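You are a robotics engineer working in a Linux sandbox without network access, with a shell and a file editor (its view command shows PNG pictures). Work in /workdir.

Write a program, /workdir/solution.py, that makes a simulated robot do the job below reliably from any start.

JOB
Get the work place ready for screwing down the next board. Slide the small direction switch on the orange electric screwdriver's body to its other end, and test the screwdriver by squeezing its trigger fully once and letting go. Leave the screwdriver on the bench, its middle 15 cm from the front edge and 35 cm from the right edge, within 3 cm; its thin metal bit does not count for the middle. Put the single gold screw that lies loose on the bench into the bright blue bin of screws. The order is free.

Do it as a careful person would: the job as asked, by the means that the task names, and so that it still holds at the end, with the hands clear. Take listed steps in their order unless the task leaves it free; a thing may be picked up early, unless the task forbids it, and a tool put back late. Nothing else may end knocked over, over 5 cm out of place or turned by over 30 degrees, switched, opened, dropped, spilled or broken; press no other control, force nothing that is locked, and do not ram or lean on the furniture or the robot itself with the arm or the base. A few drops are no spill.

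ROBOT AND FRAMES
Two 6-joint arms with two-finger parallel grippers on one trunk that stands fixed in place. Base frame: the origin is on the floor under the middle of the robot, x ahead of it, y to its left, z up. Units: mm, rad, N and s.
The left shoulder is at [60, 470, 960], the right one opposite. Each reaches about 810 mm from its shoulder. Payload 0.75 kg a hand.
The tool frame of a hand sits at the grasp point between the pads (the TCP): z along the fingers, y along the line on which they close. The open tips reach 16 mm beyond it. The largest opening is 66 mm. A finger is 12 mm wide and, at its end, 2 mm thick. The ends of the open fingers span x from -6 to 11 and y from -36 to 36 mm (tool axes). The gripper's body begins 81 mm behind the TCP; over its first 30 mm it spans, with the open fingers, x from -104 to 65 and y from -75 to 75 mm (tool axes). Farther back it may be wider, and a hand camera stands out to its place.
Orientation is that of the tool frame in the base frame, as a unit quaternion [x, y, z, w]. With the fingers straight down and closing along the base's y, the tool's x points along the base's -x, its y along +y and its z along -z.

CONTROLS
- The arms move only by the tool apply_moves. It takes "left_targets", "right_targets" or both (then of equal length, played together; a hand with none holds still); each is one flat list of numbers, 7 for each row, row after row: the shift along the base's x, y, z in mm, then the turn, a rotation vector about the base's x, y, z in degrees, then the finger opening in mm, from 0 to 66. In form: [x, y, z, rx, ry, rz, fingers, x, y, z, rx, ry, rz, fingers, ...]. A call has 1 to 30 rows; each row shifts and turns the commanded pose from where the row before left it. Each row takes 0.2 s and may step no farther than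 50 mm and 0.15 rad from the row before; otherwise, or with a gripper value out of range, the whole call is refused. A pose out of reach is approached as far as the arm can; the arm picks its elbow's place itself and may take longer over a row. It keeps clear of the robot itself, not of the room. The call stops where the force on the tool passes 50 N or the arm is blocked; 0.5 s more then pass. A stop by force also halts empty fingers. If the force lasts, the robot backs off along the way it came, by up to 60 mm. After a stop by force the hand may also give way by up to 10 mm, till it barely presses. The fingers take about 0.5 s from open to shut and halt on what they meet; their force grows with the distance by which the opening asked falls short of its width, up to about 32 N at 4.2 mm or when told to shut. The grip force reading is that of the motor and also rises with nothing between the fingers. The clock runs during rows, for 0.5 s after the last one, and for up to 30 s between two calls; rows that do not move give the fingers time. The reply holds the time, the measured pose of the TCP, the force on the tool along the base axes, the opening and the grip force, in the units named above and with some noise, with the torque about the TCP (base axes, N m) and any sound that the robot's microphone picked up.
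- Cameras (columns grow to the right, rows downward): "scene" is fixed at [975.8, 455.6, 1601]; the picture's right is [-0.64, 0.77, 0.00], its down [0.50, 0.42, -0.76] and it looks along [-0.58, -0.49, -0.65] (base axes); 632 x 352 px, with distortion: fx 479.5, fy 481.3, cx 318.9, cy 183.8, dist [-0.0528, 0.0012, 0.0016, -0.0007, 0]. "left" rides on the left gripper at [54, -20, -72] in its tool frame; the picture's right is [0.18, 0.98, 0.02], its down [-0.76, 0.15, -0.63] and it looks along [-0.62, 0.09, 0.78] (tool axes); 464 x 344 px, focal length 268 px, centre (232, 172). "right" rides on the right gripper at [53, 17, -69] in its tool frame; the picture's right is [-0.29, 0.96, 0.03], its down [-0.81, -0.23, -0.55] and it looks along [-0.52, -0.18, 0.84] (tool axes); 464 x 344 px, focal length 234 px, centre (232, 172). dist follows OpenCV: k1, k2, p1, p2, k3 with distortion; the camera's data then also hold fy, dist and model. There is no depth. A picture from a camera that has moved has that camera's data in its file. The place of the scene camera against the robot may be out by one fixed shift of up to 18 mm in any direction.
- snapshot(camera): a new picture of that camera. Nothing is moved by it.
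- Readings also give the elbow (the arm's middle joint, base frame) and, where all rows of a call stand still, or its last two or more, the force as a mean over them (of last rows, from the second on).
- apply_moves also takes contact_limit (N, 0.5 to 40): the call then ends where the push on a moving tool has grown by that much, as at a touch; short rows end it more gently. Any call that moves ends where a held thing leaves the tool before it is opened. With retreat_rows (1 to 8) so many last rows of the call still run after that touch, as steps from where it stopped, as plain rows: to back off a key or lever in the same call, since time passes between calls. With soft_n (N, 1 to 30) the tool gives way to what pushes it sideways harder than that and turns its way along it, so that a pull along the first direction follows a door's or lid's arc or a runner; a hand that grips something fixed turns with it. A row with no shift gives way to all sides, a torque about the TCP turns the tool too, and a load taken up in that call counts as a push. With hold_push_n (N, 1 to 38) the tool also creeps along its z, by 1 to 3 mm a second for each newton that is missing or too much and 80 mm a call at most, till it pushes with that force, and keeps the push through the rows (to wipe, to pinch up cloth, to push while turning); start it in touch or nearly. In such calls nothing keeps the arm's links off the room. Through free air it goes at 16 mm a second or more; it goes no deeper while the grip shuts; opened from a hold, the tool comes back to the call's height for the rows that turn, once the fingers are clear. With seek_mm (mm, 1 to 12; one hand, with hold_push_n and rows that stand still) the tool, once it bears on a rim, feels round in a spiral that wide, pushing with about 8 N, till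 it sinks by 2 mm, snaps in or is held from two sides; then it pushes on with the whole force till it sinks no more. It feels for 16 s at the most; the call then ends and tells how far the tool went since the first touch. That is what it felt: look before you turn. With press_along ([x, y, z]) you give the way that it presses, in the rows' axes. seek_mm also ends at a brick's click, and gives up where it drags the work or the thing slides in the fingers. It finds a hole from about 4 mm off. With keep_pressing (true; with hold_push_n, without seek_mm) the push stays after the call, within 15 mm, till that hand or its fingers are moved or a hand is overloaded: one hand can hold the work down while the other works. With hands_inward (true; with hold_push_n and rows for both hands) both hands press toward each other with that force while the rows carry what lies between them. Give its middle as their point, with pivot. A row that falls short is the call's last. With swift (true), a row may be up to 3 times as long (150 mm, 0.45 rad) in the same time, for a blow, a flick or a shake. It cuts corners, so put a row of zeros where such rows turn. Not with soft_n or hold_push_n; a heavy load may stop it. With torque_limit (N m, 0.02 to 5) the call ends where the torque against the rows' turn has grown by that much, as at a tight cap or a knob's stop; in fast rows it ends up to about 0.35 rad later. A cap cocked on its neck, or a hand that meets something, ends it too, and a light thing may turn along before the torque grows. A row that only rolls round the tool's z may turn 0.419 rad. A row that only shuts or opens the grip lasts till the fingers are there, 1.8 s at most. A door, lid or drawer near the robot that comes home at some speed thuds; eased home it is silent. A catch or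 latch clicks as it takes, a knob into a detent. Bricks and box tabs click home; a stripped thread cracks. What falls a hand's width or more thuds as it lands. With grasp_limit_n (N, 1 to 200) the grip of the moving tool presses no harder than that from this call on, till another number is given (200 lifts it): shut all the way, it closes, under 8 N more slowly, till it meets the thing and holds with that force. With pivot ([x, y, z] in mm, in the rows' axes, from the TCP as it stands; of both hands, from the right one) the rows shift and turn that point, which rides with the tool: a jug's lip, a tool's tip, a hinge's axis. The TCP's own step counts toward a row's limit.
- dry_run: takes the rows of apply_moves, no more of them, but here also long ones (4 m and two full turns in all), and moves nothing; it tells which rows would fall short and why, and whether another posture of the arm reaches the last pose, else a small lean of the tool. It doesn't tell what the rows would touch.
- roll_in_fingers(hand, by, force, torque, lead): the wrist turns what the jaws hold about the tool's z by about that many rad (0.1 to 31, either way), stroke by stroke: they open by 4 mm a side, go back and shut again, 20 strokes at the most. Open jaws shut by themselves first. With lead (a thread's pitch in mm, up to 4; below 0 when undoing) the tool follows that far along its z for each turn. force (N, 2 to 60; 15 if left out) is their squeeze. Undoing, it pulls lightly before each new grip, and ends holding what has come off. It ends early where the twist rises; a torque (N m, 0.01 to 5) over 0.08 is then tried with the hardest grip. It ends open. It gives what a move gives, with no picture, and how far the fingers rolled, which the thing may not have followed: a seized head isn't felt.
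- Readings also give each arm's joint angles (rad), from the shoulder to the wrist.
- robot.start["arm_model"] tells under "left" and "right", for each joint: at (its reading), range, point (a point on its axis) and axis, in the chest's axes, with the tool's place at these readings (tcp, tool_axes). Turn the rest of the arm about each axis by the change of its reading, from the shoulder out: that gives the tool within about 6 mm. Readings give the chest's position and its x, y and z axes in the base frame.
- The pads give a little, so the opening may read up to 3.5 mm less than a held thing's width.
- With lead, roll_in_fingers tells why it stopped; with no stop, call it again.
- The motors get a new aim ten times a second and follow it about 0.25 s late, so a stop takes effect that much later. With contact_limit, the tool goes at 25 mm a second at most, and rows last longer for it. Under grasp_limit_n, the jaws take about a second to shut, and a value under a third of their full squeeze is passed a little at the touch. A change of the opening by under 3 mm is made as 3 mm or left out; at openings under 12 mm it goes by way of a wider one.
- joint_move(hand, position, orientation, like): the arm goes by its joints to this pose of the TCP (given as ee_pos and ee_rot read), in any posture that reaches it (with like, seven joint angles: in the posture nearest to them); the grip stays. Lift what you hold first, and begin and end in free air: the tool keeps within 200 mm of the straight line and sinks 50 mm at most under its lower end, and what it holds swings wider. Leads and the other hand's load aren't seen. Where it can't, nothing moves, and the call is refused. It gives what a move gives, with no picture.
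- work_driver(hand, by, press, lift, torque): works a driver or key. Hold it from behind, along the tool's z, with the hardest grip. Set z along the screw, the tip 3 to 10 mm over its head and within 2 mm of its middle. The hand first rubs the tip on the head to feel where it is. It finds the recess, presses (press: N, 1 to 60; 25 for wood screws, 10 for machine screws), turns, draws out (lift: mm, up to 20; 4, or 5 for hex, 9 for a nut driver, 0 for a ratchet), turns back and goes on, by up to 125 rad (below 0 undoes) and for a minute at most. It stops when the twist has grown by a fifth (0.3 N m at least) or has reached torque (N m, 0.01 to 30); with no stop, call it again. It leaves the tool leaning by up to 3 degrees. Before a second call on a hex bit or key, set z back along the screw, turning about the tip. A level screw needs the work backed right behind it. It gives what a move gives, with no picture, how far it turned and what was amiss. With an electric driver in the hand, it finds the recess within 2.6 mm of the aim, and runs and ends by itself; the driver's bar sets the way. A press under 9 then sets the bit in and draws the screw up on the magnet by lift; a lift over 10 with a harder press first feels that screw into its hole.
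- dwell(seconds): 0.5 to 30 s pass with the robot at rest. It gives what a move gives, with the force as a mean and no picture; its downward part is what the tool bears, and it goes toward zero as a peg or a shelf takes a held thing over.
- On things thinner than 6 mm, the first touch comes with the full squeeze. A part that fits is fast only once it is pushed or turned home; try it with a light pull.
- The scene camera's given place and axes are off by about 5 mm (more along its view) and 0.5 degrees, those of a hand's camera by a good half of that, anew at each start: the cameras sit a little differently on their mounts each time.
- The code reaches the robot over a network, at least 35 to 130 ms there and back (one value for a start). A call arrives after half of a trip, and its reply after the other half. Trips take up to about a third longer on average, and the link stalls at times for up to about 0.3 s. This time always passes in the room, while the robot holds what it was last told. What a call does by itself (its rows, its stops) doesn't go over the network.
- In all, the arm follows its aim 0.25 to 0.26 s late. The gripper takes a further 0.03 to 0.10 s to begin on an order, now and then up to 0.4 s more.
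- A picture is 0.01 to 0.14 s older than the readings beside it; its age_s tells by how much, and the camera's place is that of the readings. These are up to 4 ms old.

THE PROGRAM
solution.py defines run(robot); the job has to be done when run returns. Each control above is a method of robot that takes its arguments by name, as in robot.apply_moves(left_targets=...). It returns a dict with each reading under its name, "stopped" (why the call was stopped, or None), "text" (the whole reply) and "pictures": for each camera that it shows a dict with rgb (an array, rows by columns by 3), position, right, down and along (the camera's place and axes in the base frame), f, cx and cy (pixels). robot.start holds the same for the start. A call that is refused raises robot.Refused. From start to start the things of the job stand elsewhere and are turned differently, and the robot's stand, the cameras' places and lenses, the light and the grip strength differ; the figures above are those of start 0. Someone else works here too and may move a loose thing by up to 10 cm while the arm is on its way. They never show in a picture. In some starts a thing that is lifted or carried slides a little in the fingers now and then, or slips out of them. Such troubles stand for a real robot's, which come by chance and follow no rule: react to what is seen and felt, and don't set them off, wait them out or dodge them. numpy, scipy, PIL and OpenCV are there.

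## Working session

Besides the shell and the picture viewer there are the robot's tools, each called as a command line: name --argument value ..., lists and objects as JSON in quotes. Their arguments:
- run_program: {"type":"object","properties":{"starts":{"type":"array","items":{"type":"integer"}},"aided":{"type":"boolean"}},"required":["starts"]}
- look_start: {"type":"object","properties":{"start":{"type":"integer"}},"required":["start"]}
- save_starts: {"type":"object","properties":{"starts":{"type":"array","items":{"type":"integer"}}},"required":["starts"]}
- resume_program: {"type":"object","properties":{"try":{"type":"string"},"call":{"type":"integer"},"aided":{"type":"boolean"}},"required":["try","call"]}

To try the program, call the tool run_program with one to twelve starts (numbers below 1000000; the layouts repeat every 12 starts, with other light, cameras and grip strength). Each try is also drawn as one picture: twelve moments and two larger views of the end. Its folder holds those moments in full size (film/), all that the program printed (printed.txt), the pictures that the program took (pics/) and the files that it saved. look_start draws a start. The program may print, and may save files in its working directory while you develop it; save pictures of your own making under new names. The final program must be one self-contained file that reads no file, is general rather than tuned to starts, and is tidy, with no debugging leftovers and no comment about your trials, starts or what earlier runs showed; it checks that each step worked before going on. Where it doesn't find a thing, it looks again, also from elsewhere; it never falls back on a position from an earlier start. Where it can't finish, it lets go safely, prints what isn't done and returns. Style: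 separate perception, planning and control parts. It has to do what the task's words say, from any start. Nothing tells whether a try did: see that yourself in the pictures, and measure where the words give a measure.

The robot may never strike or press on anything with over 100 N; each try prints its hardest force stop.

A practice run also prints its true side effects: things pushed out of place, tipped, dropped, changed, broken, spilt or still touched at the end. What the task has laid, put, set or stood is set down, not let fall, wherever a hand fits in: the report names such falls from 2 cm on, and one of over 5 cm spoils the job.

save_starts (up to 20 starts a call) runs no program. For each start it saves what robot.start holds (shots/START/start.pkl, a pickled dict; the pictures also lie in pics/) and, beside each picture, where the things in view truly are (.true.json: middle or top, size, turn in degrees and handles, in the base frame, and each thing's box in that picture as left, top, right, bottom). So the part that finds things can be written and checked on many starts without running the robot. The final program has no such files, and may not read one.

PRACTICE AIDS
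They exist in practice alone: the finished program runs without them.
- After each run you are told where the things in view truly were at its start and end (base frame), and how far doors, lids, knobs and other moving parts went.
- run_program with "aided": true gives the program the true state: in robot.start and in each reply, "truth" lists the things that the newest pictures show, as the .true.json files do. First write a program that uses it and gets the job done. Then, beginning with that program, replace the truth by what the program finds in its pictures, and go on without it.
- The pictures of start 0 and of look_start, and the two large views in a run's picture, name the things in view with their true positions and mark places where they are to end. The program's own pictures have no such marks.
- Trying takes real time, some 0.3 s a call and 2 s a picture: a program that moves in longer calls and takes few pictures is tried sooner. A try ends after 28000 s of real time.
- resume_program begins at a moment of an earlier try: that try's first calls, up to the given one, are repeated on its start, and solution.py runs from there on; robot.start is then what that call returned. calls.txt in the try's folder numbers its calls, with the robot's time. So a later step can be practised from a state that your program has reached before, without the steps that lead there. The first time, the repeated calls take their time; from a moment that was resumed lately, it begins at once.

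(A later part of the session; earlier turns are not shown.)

```bash
cd /workdir && ls && wc -l src/*.py && cat src/10_geometry.py src/20_calibration.py
```

```text
__pycache__
backup
build.sh
dev
pics
runs
shots
solution.py
src
start0
tab.py
  170 src/10_geometry.py
  205 src/20_calibration.py
  226 src/30_driver.py
  162 src/40_small.py
  144 src/50_planning.py
  180 src/60_control.py
  289 src/70_job.py
 1376 total
"""Gets the work place ready: loose screw into the blue bin; screwdriver switched over,
tested and laid at its place.

Parts: geometry, perception, planning, control, and the job that ties them together.
Units are mm, rad and N in the base frame. A hand's "tip" is the point midway between the
ends of its fingers.
"""
from contextlib import suppress
from dataclasses import dataclass, replace
from itertools import combinations, product

import cv2
import numpy as np
from scipy import ndimage
from scipy.optimize import least_squares
from scipy.spatial.transform import Rotation

FROM_FRONT, FROM_RIGHT = 150.0, 350.0   # where the screwdriver's middle is to end
BENCH_HEIGHT = 780.0                    # nominal; each arm measures it before it goes near

UP = np.array([0.0, 0.0, 1.0])
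FINGERS_DOWN = np.diag([-1.0, 1.0, -1.0])
TIP = np.array([3.3, 0.0, 16.0])        # in the tool frame
WIDE_OPEN = 66.0


class StepFailed(Exception):
    """A step of the job could not be finished; the message says why."""


# ======================================================================== geometry

def turn(vector):
    """Rotation matrix of a rotation vector."""
    return cv2.Rodrigues(np.asarray(vector, float))[0]


def turn_vector(matrix):
    return Rotation.from_matrix(matrix).as_rotvec()


def unit(vector):
    return vector / np.linalg.norm(vector, axis=-1, keepdims=True)


def heading(angle):
    """Level unit vector at this angle from the base's x."""
    return np.array([np.cos(angle), np.sin(angle), 0.0])


def bearing(vector):
    return float(np.arctan2(vector[1], vector[0]))


def wrap(angle, period=2 * np.pi):
    return (angle + period / 2) % period - period / 2


def at_height(point, z):
    return np.array([point[0], point[1], z], float)


def level_distance(a, b):
    return float(np.hypot(a[0] - b[0], a[1] - b[1]))


def finger_section(rise):
    """A finger's extent this far above its end: (least x, most x, thickness), tool axes."""
    return -1.5 - 0.36 * rise, 8.1 + 0.2 * rise, 2.5 + 0.45 * rise


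class Chain:
    """Kinematics of one arm."""

    def __init__(self, start, side):
        model = start["arm_model"][side]
        chest, axes = np.array(start["chest position"]), np.array(start["chest axes"])
        self.moving = [i for i, (low, high) in enumerate(model["range"]) if high > low]
        self.rest = np.array(model["at"])[self.moving]
        self.axes = unit(np.array(model["axis"])[self.moving] @ axes)
        self.points = np.array(model["point"])[self.moving] @ axes + chest
        self.tcp = np.array(model["tcp"]) @ axes + chest
        self.tool = Rotation.from_matrix((np.array(model["tool_axes"]) @ axes).T).as_matrix()
        self.shoulder, elbow, wrist = self.points[[1, 2, 4]]
        self.span = np.linalg.norm(elbow - self.shoulder) + np.linalg.norm(wrist - elbow)
        self.hand_length = np.linalg.norm(self.tcp - wrist) + TIP[2]

    def forward(self, angles):
        """(TCP, tool axes, joint axes, joint points) at these joint angles."""
        rot, shift, axes, points = np.eye(3), np.zeros(3), [], []
        for axis, point, change in zip(self.axes, self.points, angles - self.rest):
            axes.append(rot @ axis)
            points.append(rot @ point + shift)
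            joint = turn(axes[-1] * change)
            rot, shift = joint @ rot, joint @ (shift - points[-1]) + points[-1]
        return rot @ self.tcp + shift, rot @ self.tool, np.array(axes), np.array(points)

    def inverse(self, tcp, tool, angles):
        """Joint angles near the given ones that give this tool pose."""
        for _ in range(60):
            here, rot, axes, points = self.forward(angles)
            miss = np.r_[(tcp - here) / 300, turn_vector(tool @ rot.T)]
            if np.abs(miss).max() < 1e-5:
                break
            slope = np.r_[np.cross(axes, here - points).T / 300, axes.T]
            step = np.linalg.solve(slope.T @ slope + 1e-4 * np.eye(6), slope.T @ miss)
            angles = angles + step / max(1.0, np.abs(step).max() / 0.25)
        return angles


class Posture:
    """What one reply says about one arm."""

    def __init__(self, reply, side, chain):
        self.tcp = np.array(reply[side + "_ee_pos"], float)
        self.tool = Rotation.from_quat(reply[side + "_ee_rot"]).as_matrix()
        self.angles = np.array(reply[side + "_joint angles"])[chain.moving]
        self.axes, self.points = chain.forward(self.angles)[2:]
        self.opening = float(reply[side + "_opening"])
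        self.force = np.array(reply.get(side + "_mean force", reply[side + "_force"]), float)

    def corrected(self, offsets):
        """(TCP, tool axes) when the joints truly stand these angles from their readings."""
        tcp, tool = self.tcp, self.tool
        for axis, point, offset in zip(self.axes[::-1], self.points[::-1], offsets[::-1]):
            joint = turn(axis * offset)
            tcp, tool = joint @ (tcp - point) + point, joint @ tool
        return tcp, tool


class View:
    """A picture with the place of its camera. `clear` marks pixels free of own fingers."""

    def __init__(self, picture, posture=None):
        self.rgb = np.ascontiguousarray(picture["rgb"], np.uint8)
        self.focal = np.array([picture["f"], picture.get("fy", picture["f"])], float)
        self.centre = np.array([picture["cx"], picture["cy"]], float) - 0.5
        self.barrel = float(picture["dist"][0]) if "dist" in picture else 0.0
        self.place = np.array(picture["position"], float)
        self.axes = Rotation.from_matrix(
            np.column_stack([picture[name] for name in ("right", "down", "along")])).as_matrix()
        self.posture = posture
        self.clear = np.ones(self.rgb.shape[:2], bool)

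    def project(self, points):
        local = (points - self.place) @ self.axes
        flat = local[..., :2] / np.maximum(local[..., 2:], 1.0)
        if self.barrel:
            flat = flat * (1 + self.barrel * np.minimum((flat ** 2).sum(-1, keepdims=True), 2.0))
        return flat * self.focal + self.centre

    def rays(self, pixels):
        flat = (np.asarray(pixels, float) - self.centre) / self.focal
        flat = flat / (1 + self.barrel * (flat ** 2).sum(-1, keepdims=True))
        return unit(flat @ self.axes[:, :2].T + self.axes[:, 2])

    def on_level(self, pixels, z):
        """Where these pixels' rays meet the level plane at height z."""
        rays = self.rays(pixels)
        return self.place + rays * (z - self.place[2]) / np.minimum(rays[..., 2:], -1e-3)

    def sample(self, image, points):
        """Values of an image of this view at a grid of points; 0 outside the picture."""
        pixels = np.clip(self.project(points), -9, 9999).astype(np.float32)
        return cv2.remap(image.astype(np.float32), pixels[..., 0], pixels[..., 1], cv2.INTER_LINEAR)

    def sees(self, points):
        return self.sample(self.clear, points) > 0.99


# ======================================================================== perception

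def finger_outline(opening):
    """The three edges that outline each finger's end, as point pairs in the tool frame."""
    (far, near, thick), (far_up, near_up, thick_up) = finger_section(0), finger_section(20)
    y, z = opening / 2, TIP[2]
    edges = np.array([[[near, y + thick, z], [near_up, y + thick_up, z - 20]],
                      [[far, y, z], [near, y, z]],
                      [[far_up, y + 2, z - 20], [far, y, z]]])
    return np.concatenate([edges, edges[:, ::-1] * [1, -1, 1]])


def measure_mount_shift(view):
    """How far a hand camera sits from its given place (tool axes), judged by where it sees
    the finger ends. None if they do not stand out from what is behind them."""
    posture = view.posture
    outline = finger_outline(posture.opening)
    light = cv2.GaussianBlur(np.minimum(view.rgb.max(2), 130).astype(np.float32), (0, 0), 0.8)

    def stations(shift):
        ends = view.project((outline - shift) @ posture.tool.T + posture.tcp)
        run = ends[:, 1:] - ends[:, :1]
        points = ends[:, :1] + np.linspace(0.15, 0.85, 10)[:, None] * run
        return points.reshape(-1, 2), np.repeat(unit(run[:, 0, ::-1] * [1, -1]), 10, axis=0)

    def contrast(points, outward):
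        outside, inside = (ndimage.map_coordinates(light, [p[..., 1], p[..., 0]], order=1)
                           for p in (points + outward, points - outward))
        return outside - inside

    def fit_of(shift):
        points, normals = stations(shift)
        return np.minimum(contrast(points, 2.5 * normals), 40).mean()

    to_tool = posture.tool.T @ view.axes
    trials = product(np.arange(-7, 7.1, 1.0), np.arange(-7, 7.1, 1.0), np.arange(-9, 9.1, 3.0))
    shift = max((to_tool @ trial for trial in trials), key=fit_of)
    for width in (5, 3):
        points, normals = stations(shift)
        probes = points + np.arange(-width, width + 0.1, 0.25)[:, None, None] * normals
        strength = contrast(probes, normals)
        edge, sharp = probes[strength.argmax(0), np.arange(len(points))], strength.max(0) > 8

        def misses(trial):
            return ((edge - stations(trial)[0]) * normals).sum(1)[sharp]

        shift = least_squares(lambda s: np.r_[misses(s) / 0.5, s / 6], shift, loss="soft_l1").x
    return shift if (np.abs(misses(shift)) < 1).sum() > 0.8 * len(points) else None


def finger_free_pixels(view, tcp, tool):
    covered = np.zeros(view.rgb.shape[:2], np.uint8)
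    for sign in (-1, 1):
        corners = []
        for rise in (0, 80):
            far, near, thick = finger_section(rise)
            corners += [[x, sign * (view.posture.opening / 2 + y), TIP[2] - rise]
                        for x in (far, near) for y in (0, thick)]
        pixels = view.project(np.array(corners) @ tool.T + tcp)
        cv2.fillConvexPoly(covered, cv2.convexHull(np.round(pixels).astype(np.int32)), 1)
    return cv2.dilate(covered, np.ones((7, 7), np.uint8)) == 0


def measure_tint(view):
    """A hand camera's colour cast (red, green, blue), from the dark grey of the fingers."""
    pixels = view.rgb[ndimage.binary_erosion(~view.clear, iterations=14)].astype(float)
    colour = pixels[pixels.max(1) < 90].sum(0) + 1
    return np.clip(colour / colour[1], 0.7, 1.4)


def untinted(rgb, tint):
    """The picture without its colour cast; overexposed values stay as they are."""
    overexposed = np.clip((rgb - 215.0) / 40, 0, 1)
    return np.uint8(np.clip(rgb * (overexposed + (1 - overexposed) / tint), 0, 255))


def level_grid(centre, half, pitch=1.0):
    """Square grid of points on a level plane; columns run along x, rows along y."""
    x, y = np.meshgrid(*[np.arange(-half, half + pitch / 2, pitch)] * 2)
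    return centre + np.stack([x, y, np.zeros_like(x)], -1)


def bench_texture(view, grid):
    """The bench top's fine pattern on a grid, and where the view shows it well."""
    hsv = cv2.cvtColor(cv2.GaussianBlur(view.rgb, (0, 0), 1.2), cv2.COLOR_RGB2HSV)
    things = ndimage.binary_dilation((hsv[..., 2] < 45) | (hsv[..., 1] > 150), iterations=4)
    usable = view.sample(view.clear & ~things, grid) > 0.99
    usable &= unit(view.place - grid)[..., 2] > 0.55
    shade = view.sample(np.log(view.rgb.mean(2) + 10), grid)
    weight = cv2.GaussianBlur(usable.astype(np.float32), (0, 0), 5) + 1e-4
    ground = cv2.GaussianBlur(shade * usable, (0, 0), 5) / weight
    return cv2.GaussianBlur((shade - ground) * usable, (0, 0), 1.2), usable


def match_textures(first, second, search, half=13):
    """Grid cells (column, row) in each of two textures that show the same spots."""
    both = ndimage.minimum_filter(first[1] & second[1], 2 * half + 1)
    reach, found = half + search, []
    for row, column in product(range(reach, len(both) - reach, 20), repeat=2):
        if not both[row, column]:
            continue
        patch = first[0][row - half:row + half + 1, column - half:column + half + 1]
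        area = second[0][row - reach:row + reach + 1, column - reach:column + reach + 1]
        score = cv2.matchTemplate(area, patch, cv2.TM_CCOEFF_NORMED)
        _, best, _, (i, j) = cv2.minMaxLoc(score)
        if best < 0.6 or min(i, j) == 0 or max(i, j) == 2 * search:
            continue
        before, after = score[[j, j - 1], [i - 1, i]], score[[j, j + 1], [i + 1, i]]
        shift = np.array([i, j]) - search + (after - before) / (4 * best - 2 * (after + before) + 1e-6)
        score[max(j - 3, 0):j + 4, max(i - 3, 0):i + 4] = 0
        if score.max() < best - 0.12:
            found.append(np.r_[column, row, shift + [column, row]])
    if len(found) < 6:
        return None
    here, there = np.array(found)[:, :2].copy(), np.array(found)[:, 2:].copy()
    agree = cv2.estimateAffine2D(here, there, ransacReprojThreshold=1 + search / 15)[1][:, 0] > 0
    return (here[agree], there[agree]) if agree.sum() >= 6 else None


class Calibration:
    """Where a hand and its camera truly are for given readings, and how high the bench is.

    The finger ends in the pictures fix the camera on the hand. The bench top's pattern, seen
    from several postures, fixes the joints' offsets, the camera's twist and the bench's height.
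    """

    # Expected size of: six joint offsets, camera twist, what is left of the camera's shift.
    SPREAD = np.r_[np.radians([0.1, 0.3, 0.3, 3, 3, 3, 0.3, 0.3, 0.3]), 0.3, 0.3, 0.4]

    def __init__(self, view, bench_guess):
        posture = view.posture
        self.mount_place = (view.place - posture.tcp) @ posture.tool
        self.mount_axes = posture.tool.T @ view.axes
        top = view.rays(view.centre * [1, 0]) @ posture.tool
        self.sight = unit(top + unit(TIP - self.mount_place))   # amid the picture's clear part
        self.mount_shifts, self.tints = [], []
        self.errors = np.zeros(len(self.SPREAD))
        self.bench_z = bench_guess

    @property
    def offsets(self):
        return self.errors[:6]

    @property
    def tint(self):
        return np.median(self.tints, axis=0)

    def learn_camera(self, view):
        """Takes a view as it came from the camera."""
        shift = measure_mount_shift(view)
        if shift is not None:
            self.mount_shifts.append(shift)
        self.tints.append(measure_tint(self.adopt(view)))

    def aim(self, view):
        """Gives the view its true place and axes."""
        tcp, tool = view.posture.corrected(self.offsets)
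        twist = turn(self.errors[6:9])
        shift = np.median(self.mount_shifts, axis=0) if self.mount_shifts else 0.0
        mount = twist @ (self.mount_place + shift + self.errors[9:] - TIP) + TIP
        view.place, view.axes = tcp + tool @ mount, tool @ twist @ self.mount_axes

    def adopt(self, view):
        self.aim(view)
        view.clear = finger_free_pixels(view, *view.posture.corrected(self.offsets))
        return view

    def fit(self, views, centre):
        """Fits to views of the bench round `centre`; True if they then agree well."""
        for search in (36, 10, 4):
            pairs = self._pairs([self.adopt(view) for view in views], centre, search)
            if len(pairs) < 3:
                return False
            slack = 0.1 * search

            def cost(values):
                miss = self._misses(values, views, pairs)
                size = np.linalg.norm(miss, axis=1, keepdims=True) + 1e-9
                tamed = miss / size * np.sqrt(np.log1p((size / slack) ** 2))
                return np.r_[tamed.ravel(), values[:-1] / self.SPREAD]

            best = least_squares(cost, np.r_[self.errors, self.bench_z],
                                 x_scale=np.r_[self.SPREAD, 10], max_nfev=25).x
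            miss = np.linalg.norm(self._misses(best, views, pairs), axis=1)
        return bool(self.mount_shifts) and (miss < 0.7).sum() > max(120, 0.6 * len(miss))

    def _pairs(self, views, centre, search):
        grid = level_grid(at_height(centre, self.bench_z), 340)
        textures = [bench_texture(view, grid) for view in views]
        pairs = []
        for i, j in combinations(range(len(views)), 2):
            cells = match_textures(textures[i], textures[j], search)
            if cells is not None:
                here, there = (grid[0, 0] + np.c_[c, np.zeros(len(c))] for c in cells)
                pairs.append((views[i], views[i].project(here), views[j], views[j].project(there)))
        return pairs

    def _misses(self, values, views, pairs):
        self.errors, self.bench_z = values[:-1].copy(), float(values[-1])
        for view in views:
            self.aim(view)
        return np.concatenate([second.project(first.on_level(here, self.bench_z)) - there
                               for first, here, second, there in pairs])
```

```bash
cd /workdir && cat src/30_driver.py src/40_small.py
```

```text
@dataclass
class Bench:
    """The bench's front right corner, and the angle of the way from its front to its back."""
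    corner: np.ndarray
    angle: float

    def point(self, from_front, from_right):
        return (self.corner + from_front * heading(self.angle)
                + from_right * heading(self.angle + np.pi / 2))

    def distances(self, points):
        """(from the front edge, from the right edge)"""
        away = points - self.corner
        return away @ heading(self.angle), away @ heading(self.angle + np.pi / 2)


def trim_points(view, z):
    """Points at bench height on thin bright lines, like the trim on the bench's edges."""
    light = cv2.GaussianBlur(view.rgb.min(2).astype(np.float32), (0, 0), 0.7)
    ridge = cv2.morphologyEx(light, cv2.MORPH_TOPHAT, np.ones((7, 7), np.uint8))
    crest = (ridge > 22) & (ridge > 0.7 * ndimage.maximum_filter(ridge, 3)) & view.clear
    points = view.on_level(np.argwhere(crest)[:, ::-1], z)
    return points[np.linalg.norm(points - view.place, axis=1) < 800]


def longest_line(point_sets, origin, angles):
    """The line best covered by the views' points among those that lie behind `origin` along
    one of these normals: (angle of the normal, offset along it, mm covered in all views)."""
    best = (0.0, 0.0, 0.0)
    offsets, stretches = np.arange(-900, -20, 2.0), np.arange(-800, 801, 8.0)
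    for angle in angles:
        cover = np.zeros(len(offsets) - 1)
        for points in point_sets:
            away = points - origin
            hits = np.histogram2d(away @ heading(angle), away @ heading(angle + np.pi / 2),
                                  (offsets, stretches))[0] > 0
            cover += 4.0 * (hits.sum(1) + ndimage.maximum_filter1d(hits, 3, axis=0).sum(1))
        cover -= ndimage.percentile_filter(cover, 75, 31)
        if cover.max() > best[2]:
            best = (angle, offsets[cover.argmax()] + 1, cover.max())
    return best


def find_bench(views, inside):
    """Finds the front and right edges from a point on the bench top; None if not seen."""
    point_sets = [trim_points(view, inside[2]) for view in views]
    angle, front, cover = longest_line(point_sets, inside, np.radians(np.arange(-25, 25.1, 0.25)))
    if cover < 300:
        return None
    depths = [(points - inside) @ heading(angle) - front for points in point_sets]
    behind = [points[(depth > 10) & (depth < 330)] for points, depth in zip(point_sets, depths)]
    _, right, cover = longest_line(behind, inside, angle + np.radians(np.arange(89, 91.1, 0.25)))
    bench = Bench(inside + front * heading(angle) + right * heading(angle + np.pi / 2), angle)
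    on_front = np.concatenate([p[np.abs(d) < 4] for p, d in zip(point_sets, depths)])
    along = bench.distances(on_front)[1]
    within, beyond = ((along > 0) & (along < 80)).sum(), ((along < -10) & (along > -90)).sum()
    return bench if cover > 120 and within > 10 + 2 * beyond else None


@dataclass
class Driver:
    """The screwdriver lying on the bench. Stations run from its middle toward its bit."""
    middle: np.ndarray
    angle: float
    knob: float = None      # station of the direction switch's knob, if seen
    roll: float = 0.0       # of the knob from straight up, toward the trigger's side

    RADIUS = 22.3
    ORANGE_FRONT = 20.0
    BALANCE = -3.0
    KNOB_MID_TRAVEL, KNOB_TRAVEL, KNOB_LENGTH = 0.5, 9.0, 7.0
    TRIGGER_END, TRIGGER_PROUD = 65.0, 8.0
    TRIGGER_HOME = 39.0     # width over the grip and the fully pressed trigger

    @property
    def along(self):
        return heading(self.angle)

    @property
    def across(self):
        return heading(self.angle - np.pi / 2)

    @property
    def switch_side(self):
        """+1 with the knob toward the bit, -1 with it toward the cord."""
        return 1 if self.knob > self.KNOB_MID_TRAVEL else -1

    def point(self, station, radius=0.0, roll=0.0):
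        station, radius, roll = (np.asarray(v, float)[..., None] for v in (station, radius, roll))
        return (self.middle + station * self.along
                + radius * (np.cos(roll) * UP + np.sin(roll) * self.across))


def redness(view):
    return cv2.GaussianBlur(view.rgb.astype(np.float32) @ np.float32([1, -0.8, -0.2]), (0, 0), 0.7)


def orange_pixels(view):
    return (redness(view) > 42) & view.clear


def convex_cover(mask):
    hull = cv2.convexHull(np.argwhere(mask)[:, ::-1].astype(np.int32))
    return cv2.fillConvexPoly(np.zeros(mask.shape, np.uint8), hull, 1) > 0


def solid_patches(mask):
    """Masks of the sizeable patches in a mask, their holes filled, the largest first."""
    labels, _ = ndimage.label(ndimage.binary_opening(ndimage.binary_fill_holes(mask), iterations=2))
    sizes = np.bincount(labels.ravel())[1:]
    return [labels == i + 1 for i in np.argsort(-sizes)[:12] if sizes[i] > 120]


def orange_blobs(view):
    """The orange patches in a view, with the glare that lies on them."""
    orange = orange_pixels(view)
    glare = (view.rgb[..., 0] > 205) & (redness(view) > -5) & view.clear
    between = cv2.morphologyEx(np.uint8(orange), cv2.MORPH_CLOSE, np.ones((61, 61), np.uint8)) > 0
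    return solid_patches(orange | glare & ndimage.binary_dilation(between, iterations=3))


def ring_contrast(view, driver):
    """How clearly the grip's thin orange rings show where this pose has them."""
    grip = driver.point(np.arange(36.0, 94)[None], 17, np.linspace(-0.4, 0.4, 5)[:, None])
    profile = view.sample(redness(view), grip).mean(0)[view.sees(grip).all(0)]
    if len(profile) < 25:
        return 0.0
    return float(np.percentile(ndimage.white_tophat(profile, 11), 85))


def guess_driver(view, bench_z):
    """Rough pose from an orange patch of the body's shape with a ringed grip at one end."""
    best, best_score = None, 6.0
    for blob in orange_blobs(view):
        points = view.on_level(np.argwhere(blob)[:, ::-1], bench_z + Driver.RADIUS)
        (x, y), sides, degrees = cv2.minAreaRect(points[:, :2].astype(np.float32))
        solid = blob.sum() > 0.8 * convex_cover(blob).sum()
        if not (solid and 80 < max(sides) < 240 and 32 < min(sides) < 90):
            continue
        axis = np.radians(degrees + (90 if sides[0] < sides[1] else 0))
        for angle in (wrap(axis), wrap(axis + np.pi)):
            centred, stations = Driver(np.array([x, y, points[0, 2]]), angle), np.arange(130.0)
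            on_body = view.sample(blob, centred.point(stations[None], Driver.RADIUS))[0] > 0.5
            driver = Driver(centred.point((stations * on_body).max() - Driver.ORANGE_FRONT), angle)
            score = ring_contrast(view, driver)
            if score > best_score:
                best, best_score = driver, score
    return best


def fit_driver(view, guess):
    """Exact pose from the outline of the orange body; None if it is not near the guess."""
    core = guess.point(np.arange(-70.0, 15, 3)[None], Driver.RADIUS, np.linspace(-1, 1, 9)[:, None])
    blob = max(orange_blobs(view), key=lambda b: view.sample(b, core).sum(), default=None)
    if blob is None:
        return None
    blob = ndimage.binary_fill_holes(blob | convex_cover(blob) & ~view.clear)
    free = ndimage.binary_erosion(view.clear, iterations=3)
    rim = ndimage.binary_dilation(blob) & ~ndimage.binary_erosion(blob) & free
    rays = view.rays(np.argwhere(rim)[:, ::-1])

    def posed(values):
        return Driver(guess.middle + [values[0], values[1], 0], guess.angle + values[2] / 50)

    def passes(values):
        """For each ray: its offset from the axis, its station there and where it meets the skin."""
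        driver = posed(values)
        eye, slope = view.place - driver.middle, rays @ driver.along
        offset = unit(np.cross(rays, driver.along)) @ eye
        nearest = (slope * (eye @ driver.along) - rays @ eye) / (1 - slope ** 2)
        inside = np.sqrt(np.maximum(Driver.RADIUS ** 2 - offset ** 2, 0) / (1 - slope ** 2))
        station = eye @ driver.along + nearest * slope
        return offset, station, station - inside * slope

    values = np.array([0.0, 0.0, 0.0, Driver.RADIUS])
    for gate in (14, 8, 4, 3):
        offset, station, skin = passes(values)
        flank = (np.abs(np.abs(offset) - values[3]) < gate) & (station > -75) & (station < 14 - gate)
        front = (np.abs(offset) < 14) & (np.abs(skin - Driver.ORANGE_FRONT) < 2 * gate)
        if min((flank & (offset > 0)).sum(), (flank & (offset < 0)).sum(), 2 * front.sum()) < 24:
            return None

        def misses(trial):
            offset, _, skin = passes(trial)
            return np.r_[np.abs(offset[flank]) - trial[3], skin[front] - Driver.ORANGE_FRONT,
                         trial[3] - Driver.RADIUS]

        values = least_squares(misses, values, loss="soft_l1").x
    driver = posed(values)
    collar = driver.point(Driver.ORANGE_FRONT + np.arange(4.0, 10)[None], Driver.RADIUS,
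                          np.linspace(-0.5, 0.5, 9)[:, None])
    grey = view.sample(blob, collar) < 0.5
    stray = (np.abs(offset) > values[3] + 3) & (station > -75)
    if abs(values[3] - Driver.RADIUS) > 3 or stray.sum() > flank.sum() or grey.mean() < 0.8:
        return None
    return with_knob(view, driver)


def collar_in_place(view, driver):
    """Whether the orange body ends where this pose has it; works from close by."""
    orange = sum(orange_blobs(view), np.zeros(view.clear.shape))
    rolls = np.linspace(-0.7, 0.7, 9)[:, None]
    body, grip = (driver.point(Driver.ORANGE_FRONT + sign * np.arange(5.0, 10)[None], Driver.RADIUS, rolls)
                  for sign in (-1, 1))
    return view.sample(orange, body).mean() > 0.6 and view.sample(orange, grip).mean() < 0.3


def with_knob(view, driver):
    """Adds where the switch's dark knob sits on the body, if the view shows it."""
    pitch, radius = 0.25, Driver.RADIUS + 2.5
    stations, rolls = np.arange(-14, 16, pitch), np.arange(-26, 26, pitch) / radius
    skin = driver.point(stations[None], radius, rolls[:, None])
    red = view.sample(view.rgb[..., 0], skin)
    seen = view.sees(skin)
    if seen.mean() < 0.3:
        return driver
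    pattern = np.ones((64, 46), np.float32)
    pattern[12:52, 6:34] = 0
    score = cv2.matchTemplate(red, pattern, cv2.TM_CCOEFF_NORMED)
    score[cv2.matchTemplate(np.float32(~seen), np.ones_like(pattern), cv2.TM_CCORR) > 0.5] = 0
    _, best, _, (column, row) = cv2.minMaxLoc(score)
    if best < 0.65:
        return driver
    return replace(driver, knob=stations[column + 20] - pitch / 2, roll=rolls[row + 32])


@dataclass
class Bin:
    """An open box that stands on the bench; `angle` is that of its long side."""
    foot: np.ndarray
    angle: float
    scale: float = 1.0

    HEIGHT, HEAP = 46.0, 23.0
    RIM, BASE = (59.0, 30.0), (52.0, 24.0)      # half sides

    def corners(self, half_sides, height):
        signs = np.array([[1, 1], [-1, 1], [-1, -1], [1, -1]])
        sides = np.array([heading(self.angle), heading(self.angle + np.pi / 2)])
        return self.foot + self.scale * ((signs * half_sides) @ sides + height * UP)

    def edge_points(self):
        """Points round its rim and its base."""
        rings = self.corners(self.RIM, self.HEIGHT), self.corners(self.BASE, 2.0)
        return np.concatenate([np.linspace(ring[i - 1], ring[i], 30) for ring in rings for i in range(4)])

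    def covers(self, point, margin=0.0):
        away = point - self.foot
        local = np.abs([away @ heading(self.angle), away @ heading(self.angle + np.pi / 2)])
        return bool((local < self.scale * np.array(self.RIM) + margin).all())


def find_bin(view, bench_z):
    """The bright blue bin with gold screws in it, fitted to its outline; None if not seen."""
    red, green, blue = cv2.split(cv2.GaussianBlur(view.rgb.astype(np.float32), (0, 0), 0.7))
    blueness = (blue - 0.6 * red - 0.4 * green) / (np.minimum(blue, 150) + 40)
    wall, gold = (blueness > 0.27) & view.clear, (red + green > 2 * blue + 30) & view.clear
    free = ndimage.binary_erosion(view.clear, iterations=4)
    for blob in (patch & wall for linked in (wall | gold, wall) for patch in linked_patches(linked, wall)):
        whole = convex_cover(blob)
        core = ndimage.binary_erosion(whole, iterations=int(np.sqrt(whole.sum()) / 18) + 1)
        solid = ndimage.binary_fill_holes(ndimage.binary_closing(blob | core, iterations=2))
        outline = solid & ~ndimage.binary_erosion(solid)
        rim = np.argwhere(outline & free & ndimage.binary_dilation(blob))[:, ::-1]
        bright = np.percentile(blueness[blob], 70) > 0.45
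        if bright and (whole & gold).sum() > 20 and len(rim) > 0.35 * outline.sum():
            box = fit_bin(view, rim[::3].astype(float), bench_z)
            if box is not None:
                return box
    return None


def linked_patches(mask, counted):
    """The three patches of a mask, small gaps bridged, that hold most of the counted pixels."""
    labels, _ = ndimage.label(ndimage.binary_closing(mask, iterations=2))
    sizes = np.bincount(labels[counted], minlength=1)[1:]
    return [labels == i + 1 for i in np.argsort(-sizes)[:3] if sizes[i] > 300]


def fit_bin(view, outline, bench_z):
    def posed(values):
        return Bin(at_height(values, bench_z), values[2] / 50, 1 + values[3] / 50)

    def misses(values):
        box = posed(values)
        corners = np.r_[box.corners(Bin.RIM, Bin.HEIGHT), box.corners(Bin.BASE, 0.0)]
        pixels = view.project(corners)
        hull = pixels[cv2.convexHull(pixels.astype(np.float32), returnPoints=False)[:, 0]]
        normals = unit((np.roll(hull, -1, axis=0) - hull)[:, ::-1] * [1, -1])
        outside = ((outline[:, None] - hull) * normals).sum(2).max(1)
        return np.r_[(outside - 0.7) * mm_per_pixel, 2 * values[3]]

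    centre = view.on_level(outline.mean(0), bench_z + Bin.HEIGHT / 2)
    mm_per_pixel = np.linalg.norm(centre - view.place) / view.focal[0]
    fits = [least_squares(misses, [centre[0], centre[1], 50 * angle, 0.0], loss="soft_l1", max_nfev=40)
            for angle in np.radians([0, 45, 90, 135])]
    best = min(fits, key=lambda fit: fit.cost)
    box = posed(best.x)
    rim = box.corners(Bin.RIM, Bin.HEIGHT)
    mouth = np.linspace(np.linspace(rim[0], rim[1], 12), np.linspace(rim[3], rim[2], 12), 6)
    close = np.percentile(np.abs(best.fun), 65) < 1.5 + mm_per_pixel and abs(box.scale - 1) < 0.2
    return box if close and view.sees(mouth).mean() > 0.45 else None


@dataclass
class Screw:
    centre: np.ndarray
    angle: float
    score: float

    LIKELY, SURE = 0.03, 0.1        # scores: worth a close look; beyond doubt in a close look


class BenchMap:
    """A view of the bench top as from straight above, each spot set against its surroundings."""

    PITCH = 0.7

    def __init__(self, view, bench, bench_z):
        self.bench_z = bench_z
        self.grid = level_grid(view.on_level(view.centre * [1, 0.55], bench_z + 2),
                               min(0.9 * (view.place[2] - bench_z), 280), self.PITCH)
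        self.valid = view.sees(self.grid) & (unit(view.place - self.grid)[..., 2] > 0.6)
        self.valid &= np.minimum(*bench.distances(self.grid)) > 6
        self.orange = view.sample(orange_pixels(view), self.grid) > 0.5
        image = view.sample(view.rgb, self.grid)
        shade = cv2.GaussianBlur(np.log(image + 15), (0, 0), 1.0)
        change = shade - np.log(cv2.medianBlur(np.uint8(image), 25) + np.float32(15))
        yellow = np.float32([0.5, 0.5, -1])
        self.brass = np.minimum(change @ yellow, shade @ yellow + 0.1)
        self.salience = np.maximum(-change[..., 2], 0) + 1.5 * np.maximum(self.brass, 0)
        self.clutter = np.abs(change).max(2) > 0.22

    def specks(self, level):
        """(window on the map, mask in it) of each small patch that stands out by this much."""
        salient = ndimage.binary_closing((self.salience > level) & self.valid, iterations=2)
        labels, _ = ndimage.label(salient)
        for label, box in enumerate(ndimage.find_objects(labels), 1):
            near = tuple(slice(max(side.start - 14, 0), side.stop + 14) for side in box)
            speck = labels[near] == label
            if 15 < speck.sum() * self.PITCH ** 2 < 220:
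                yield near, speck

    def lies_alone(self, near, speck):
        gap = ndimage.distance_transform_edt(~speck) * self.PITCH
        around = (gap > 3) & (gap < 9) & self.valid[near]
        return (self.valid[near][gap < 2].all() and self.orange[near][gap < 9].sum() < 8
                and self.clutter[near][around].sum() < 0.2 * around.sum())

    def as_screw(self, near, speck):
        """The speck as a screw; None if its shape or colour rules that out."""
        salience = self.salience[near]
        core = speck & (salience > 0.4 * np.percentile(salience[speck], 90))
        points = self.grid[near][core][:, :2]
        axes = np.linalg.eigh(np.cov(points.T, aweights=salience[core]))[1]
        low, high = (points @ axes).min(0), (points @ axes).max(0)
        width, length = high - low + self.PITCH
        colour = np.percentile(self.brass[near][core], 80)
        if not (10 < length < 28 and width < min(11, 0.7 * length) and colour > 0.07):
            return None
        score = np.exp(-((length - 18) / 7) ** 2) * colour * salience[core].mean()
        return Screw(at_height(axes @ (low + high) / 2, self.bench_z), bearing(axes[:, 1]), score)


def find_screws(view, bench, bench_z):
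    """Small, thin, brass-coloured things that lie by themselves on the bench, the best first.
    The higher levels part a screw from a seam or a shadow that it touches."""
    top, found = BenchMap(view, bench, bench_z), []
    for level in (0.2, 0.35, 0.5):
        for speck in top.specks(level):
            screw = top.as_screw(*speck) if top.lies_alone(*speck) else None
            if screw and all(level_distance(screw.centre, other.centre) > 10 for other in found):
                found.append(screw)
    return sorted(found, key=lambda screw: -screw.score)


def ranked_places(screws):
    """The distinct places of these sightings, those with the most evidence first."""
    def evidence(screw):
        return sum(other.score for other in screws if level_distance(other.centre, screw.centre) < 12)

    places = []
    for screw in sorted(screws, key=evidence, reverse=True):
        if evidence(screw) > Screw.LIKELY and all(level_distance(screw.centre, p) > 30 for p in places):
            places.append(screw.centre)
    return places
```

```bash
cd /workdir && cat src/50_planning.py src/60_control.py
```

```text
# ======================================================================== planning

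SWITCH_OPENING = 42.0   # of the fingers as they come down round the switch's knob
SWITCH_GAP = 6.0        # between the knob and the finger that will push it

# Shares of the straight arm's length. The straighter the arm, the more force its friction feigns.
EASY_STRETCH, VIEWING_STRETCH, FULL_STRETCH = 0.89, 0.93, 0.96


def hand_axes(yaw, nod=0.0, rock=0.0):
    """Tool axes with the fingers down and the camera looking toward `yaw`. `nod` makes the
    camera look more steeply down; `rock` lifts the finger on the tool's +y side."""
    return Rotation.from_euler("ZXY", [yaw, rock, nod]).as_matrix() @ FINGERS_DOWN


def stretch(chain, tip, tool):
    """How straight the arm is in this pose; infinite where its joints' ranges forbid it."""
    to_wrist = tip - chain.hand_length * tool[:, 2] - chain.shoulder
    twist = wrap(bearing(tool[:, 1]) - np.pi / 2 - bearing(to_wrist))
    possible = np.hypot(*to_wrist[:2]) > 150 and abs(twist) < 2.7
    return np.linalg.norm(to_wrist) / chain.span if possible else np.inf


def leaned_into_reach(chain, tip, tool):
    """The tool axes, leaned outward as far as eases the arm's reach; None if that can't."""
    hinge = heading(bearing(tip - chain.shoulder) - np.pi / 2)
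    for lean in range(0, 41, 2):
        axes = turn(hinge * np.radians(lean)) @ tool
        if stretch(chain, tip, axes) < np.interp(lean, [12, 40], [EASY_STRETCH, FULL_STRETCH]):
            return axes
    return None


def pulled_into_reach(chain, tip, tool, limit=FULL_STRETCH):
    """A point near `tip`, at its height, that the arm reaches with these tool axes."""
    easy = at_height(chain.shoulder + 330 * heading(bearing(tip - chain.shoulder)), tip[2])
    nearer = (tip + share * (easy - tip) for share in np.linspace(0, 1, 41))
    return next((point for point in nearer if stretch(chain, point, tool) < limit), easy)


def viewpoint(chain, calibration, target, height, yaw, nod):
    """(tip, tool) from which `target` shows in the clear part of the hand camera's picture.
    A target too far out for that is looked at less steeply."""
    for flatter in np.radians([0, 6, 12, 18, 24]):
        tool = turn(flatter * heading(bearing(target - chain.shoulder) - np.pi / 2)) @ hand_axes(yaw, nod)
        sight, to_tip = tool @ calibration.sight, tool @ (TIP - calibration.mount_place)
        tip = target + sight * (height - to_tip[2]) / sight[2] + to_tip
        if stretch(chain, tip, tool) < VIEWING_STRETCH:
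            break
    return pulled_into_reach(chain, tip, tool, VIEWING_STRETCH), tool


def straight_path(chain, start, end, stride, swing=0.12):
    """Poses (tip, tool) on a straight line, at most `stride` mm and `swing` rad apart. The wrist
    turns the way that its range allows."""
    def twist_and_lean(tip, tool):
        facing = bearing(tip - chain.shoulder)
        yaw = facing + wrap(bearing(tool[:, 1]) - np.pi / 2 - facing)
        return np.r_[tip, yaw, turn_vector(tool @ hand_axes(yaw).T)]

    first, last = twist_and_lean(*start), twist_and_lean(*end)
    way = last - first
    count = max(np.linalg.norm(way[:3]) / stride, (abs(way[3]) + np.linalg.norm(way[4:])) / swing, 1)
    between = np.linspace(first, last, int(np.ceil(count)) + 1)
    return [(p[:3], turn(p[4:]) @ hand_axes(p[3])) for p in between]


def above(tip, tool, z):
    """The point at height z from which the fingers point at `tip`."""
    return tip + tool[:, 2] * (z - tip[2]) / tool[2, 2]


def reachable_tool(chain, tip, choices):
    """The first of these tool axes with which the arm gets to `tip`, leaned if need be."""
    for tool in choices:
        leaned = leaned_into_reach(chain, tip, tool)
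        if leaned is not None:
            return leaned
    raise StepFailed("it is out of the arm's reach")


def astride(chain, driver, centre):
    """(tip, tool) with a finger on either side of this point of the screwdriver."""
    tool = reachable_tool(chain, centre, [hand_axes(driver.angle + half) for half in (np.pi, 0)])
    return centre + tool[:, 2] * min(10, 18 - WIDE_OPEN / 2 * abs(tool[2, 1])), tool


def body_grip(chain, driver):
    return astride(chain, driver, driver.point(Driver.BALANCE))


def trigger_grip(chain, driver):
    return astride(chain, driver, driver.point(Driver.TRIGGER_END, Driver.TRIGGER_PROUD / 2, np.pi / 2))


def switch_grip(chain, driver):
    """(tip, tool) with one finger on the body and the other just clear of it beyond the knob,
    so that shutting the hand draws the knob to its other end and holds the body still."""
    side = driver.switch_side
    station = driver.knob + side * (Driver.KNOB_LENGTH / 2 + SWITCH_GAP - SWITCH_OPENING / 2)
    tip = driver.point(station, Driver.RADIUS + 0.7, driver.roll)
    ways = sorted((1, -1), key=lambda way: abs(wrap(driver.angle - way * np.pi / 2)))
    return tip, reachable_tool(chain, tip, [
        hand_axes(driver.angle - way * np.pi / 2, rock=way * side * np.radians(1.6)) for way in ways])


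def finger_gap(tip, tool, opening, points):
    """How far these points stay from the space that the open fingers take."""
    x, y, depth = ((points - tip) @ tool + TIP * [1, 0, 0]).T
    far, near, thick = finger_section(np.maximum(-depth, 0))
    return np.max([far - x, x - near, np.abs(y) - opening / 2 - thick], axis=0).min()


def screw_pinch(chain, screw, box):
    """(tip, tool, opening) to pinch the screw: as upright, as square to it and as wide open as
    the arm's reach and the bin's walls allow."""
    edges = box.edge_points()
    best, best_cost = None, np.inf
    for half, skew, nod, rock, opening in product((0, 180), range(-90, 90, 15), range(-35, 36, 5),
                                                  range(-15, 16, 5), (26, 18)):
        yaw = screw.angle + np.radians(half + skew)
        tool = hand_axes(yaw, np.radians(nod), np.radians(rock))
        tip = screw.centre + UP * (opening / 2 * abs(tool[2, 1]) + 4.8 * abs(tool[2, 0]))
        room = opening - 6 - 13 * abs(np.sin(np.radians(skew)))
        cost = ((skew / 25) ** 2 + (nod / 15) ** 2 + (rock / 6) ** 2 + 30 / max(room, 0.1)
                + abs(wrap(yaw - bearing(tip - chain.shoulder))))
        if cost < best_cost and stretch(chain, tip, tool) < FULL_STRETCH:
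            cost += (max(stretch(chain, tip, tool) - EASY_STRETCH, 0) / 0.035) ** 2
            cost += 2 * max(7 - finger_gap(tip, tool, opening, edges), 0) ** 1.5
            if cost < best_cost:
                best, best_cost = (tip, tool, float(opening)), cost
    if best is None:
        raise StepFailed("the screw is out of the arm's reach")
    return best


def bin_release(chain, box):
    """(tip, tool) just clear of the screws in the bin, the fingers opening along its length."""
    neck = box.foot + 0.7 * Bin.HEIGHT * UP
    facing = bearing(neck - chain.shoulder)
    tool = reachable_tool(chain, neck, [hand_axes(facing + wrap(box.angle + np.pi / 2 - facing, np.pi))])
    return above(neck, tool, box.foot[2] + Bin.HEAP + 4), tool


# ======================================================================== control

class Arm:
    """Moves one hand by its true pose. The joints stick, so every move is a step from where
    the hand is found to be, and exact places are come at from above."""

    CRUISE = 110.0      # height of the tip over the bench on its way from place to place
    FRICTION = 6.0      # the least push that the joints' friction feigns on the way down

    def __init__(self, robot, side):
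        self.robot, self.side = robot, side
        self.chain = Chain(robot.start, side)
        self.posture = Posture(robot.start, side, self.chain)
        self.opening = WIDE_OPEN    # as commanded
        first = View(robot.start["pictures"][side], self.posture)
        self.calibration = Calibration(first, BENCH_HEIGHT)
        self.calibration.learn_camera(first)

    @property
    def pose(self):
        """True (tip, tool axes)."""
        tcp, tool = self.posture.corrected(self.calibration.offsets)
        return tcp + tool @ TIP, tool

    @property
    def tip(self):
        return self.pose[0]

    @property
    def bench_z(self):
        return self.calibration.bench_z

    @property
    def push(self):
        """How hard the hand seems to bear down."""
        return max(self.posture.force[2], self.FRICTION)

    @property
    def holding(self):
        return self.posture.opening > self.opening + 1.0

    def look(self, learn=False):
        view = View(self.robot.snapshot(camera=self.side)["pictures"][self.side], self.posture)
        if learn:
            self.calibration.learn_camera(view)
        view.rgb = untinted(view.rgb, self.calibration.tint)
        return self.calibration.adopt(view)

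    def look_at(self, target, height, yaw=0.0, nod=0.0, learn=False):
        """A view of a point, with the tip about this high over it."""
        self.travel(*viewpoint(self.chain, self.calibration, target, height, yaw, nod))
        return self.look(learn)

    def _send(self, steps, **options):
        rows = [float(v) for step in steps for v in step] + [0.0] * 6 + [float(self.opening)]
        reply = self.robot.apply_moves(**{self.side + "_targets": rows}, **options)
        self.posture = Posture(reply, self.side, self.chain)
        return reply

    def _follow(self, angle_path):
        """Shifts the command as the tool shifts along these joint readings; True if unhindered."""
        poses = [self.chain.forward(angles) for angles in angle_path]
        steps = [np.r_[b[0] - a[0], np.degrees(turn_vector(b[1] @ a[1].T)), self.opening]
                 for a, b in zip(poses, poses[1:])]
        return all(self._send(steps[i:i + 29])["stopped"] is None for i in range(0, len(steps), 29))

    def move(self, tip, tool, stride=30.0):
        """One straight move, `stride` mm a row; True if unhindered."""
        offsets = self.calibration.offsets
        angles, angle_path = self.posture.angles + offsets, []
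        for point, axes in straight_path(self.chain, self.pose, (tip, tool), stride):
            angles = self.chain.inverse(point - axes @ TIP, axes, angles)
            angle_path.append(angles - offsets)
        return self._follow(angle_path)

    def _free_shoulder(self):
        """Pulls on the shoulder alone till it begins to lift; else the tip would drag inward."""
        stuck_at = self.posture.angles[1]
        for _ in range(6):
            if self.posture.angles[1] > stuck_at - 0.004:
                self._follow([self.posture.angles, self.posture.angles - [0, 0.025, 0, 0, 0, 0]])

    def rise_to(self, z):
        start, tool = self.pose
        enough = z - max(4.0, 0.1 * (z - self.bench_z))
        if start[2] < enough:
            self._free_shoulder()
        for _ in range(5):
            if self.tip[2] < enough:
                self.move(pulled_into_reach(self.chain, at_height(start, z), tool), tool, 15)

    def travel(self, tip, tool):
        """To a pose, by a way that keeps over the things on the bench."""
        cruise = self.bench_z + self.CRUISE
        self.rise_to(cruise)
        if not self.move(above(tip, tool, max(tip[2], cruise)), tool):
            raise StepFailed(f"the {self.side} arm met or lost something on its way")
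        if tip[2] < cruise - 1 and not self.lower_to(tip, tool):
            raise StepFailed(f"the {self.side} hand met something on its way down")

    def carry(self, tip, tool, least=1.0):
        """Level to a pose, in short stretches that keep the height. Stops where the fingers
        shut to less than `least`, as when the held thing slips; True if it is still held."""
        for point, axes in straight_path(self.chain, self.pose, (tip, tool), 25, 0.3)[1:]:
            if self.posture.opening < least:
                break
            if not self.move(at_height(point, tip[2]), axes, 10) and self.holding:
                raise StepFailed(f"the {self.side} hand met something on its way")
        return self.posture.opening >= least

    def park(self):
        self.travel(self.chain.shoulder * [1, 0.9, 1] + [280, 0, 60], FINGERS_DOWN)

    def lower_to(self, tip, tool):
        """Down in shrinking steps that also steer; False if the hand meets something first."""
        free_push = 2 * self.FRICTION
        for _ in range(30):
            z = self.tip[2]
            if z - tip[2] < 1.2:
                break
            longest = max(z - self.bench_z - 70, 6 if self.holding else 10)     # short among things
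            drop = np.clip(min(z - tip[2], max(0.55 * (z - tip[2]), 5)), 2, longest)
            if not self.move(above(tip, tool, z - drop), tool, 12):
                return False
            if self.tip[2] < z - 0.8 * drop:
                free_push = self.push
            elif self.push > free_push + 8:
                break
        return self.tip[2] - tip[2] < 3

    def touch_down(self, tip, tool, force):
        """Down onto a surface expected at `tip`, till the hand bears on it with `force` N."""
        if not self.lower_to(above(tip, tool, tip[2] + 6), tool):
            return False
        free_push, aim = self.push, tip
        for _ in range(40):
            (x, y, z), now = self.pose
            steering = aim is tip and z > tip[2] + 2.5
            if aim is tip and not steering:
                aim = np.array([x, y, z])
            if not self.move(at_height(aim, z - 1.5), tool if steering else now):
                break
            if self.push > free_push + force and self.tip[2] > z - 1:
                return True
            if self.tip[2] < z - 1.2:
                free_push = (free_push + self.push) / 2
            if self.tip[2] < tip[2] - 10:
                break
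        return False

    def set_fingers(self, opening, rate=WIDE_OPEN, shift=np.zeros(3)):
        """Opens or shuts by `rate` mm a row while the hand shifts; True if a click was heard."""
        count = int(np.clip(np.ceil(abs(opening - self.opening) / rate), 1, 24))
        rows = [np.r_[shift / count, 0, 0, 0, width]
                for width in np.linspace(self.opening, opening, count + 1)[1:]]
        self.opening = opening
        return "click" in str(self._send(rows + [[0] * 6 + [opening]] * 4).get("heard"))

    def draw_shut(self, way, least):
        """Shuts by moving one finger along `way` while the other stays, till something clicks;
        then takes the sideways strain off the arm."""
        aim = self.tip
        for opening in np.arange(self.opening - 4, least - 0.1, -4):
            aim = aim + 2 * way
            if self.set_fingers(opening, shift=2 * way):
                break
        self.set_fingers(self.posture.opening + 4, shift=((self.tip - aim) @ way - 2) * way)

    def let_go(self):
        """Sets down whatever the hand holds, where it is, and lifts the open hand clear."""
        if self.holding:
            tip, tool = self.pose
            self.lower_to(at_height(tip, self.bench_z + 2), tool)
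        if self.opening < WIDE_OPEN:
            self.set_fingers(min(1.5 * self.posture.opening + 12, WIDE_OPEN), rate=10)
        self.rise_to(self.bench_z + self.CRUISE)
        if self.opening < WIDE_OPEN:
            self.set_fingers(WIDE_OPEN)
```

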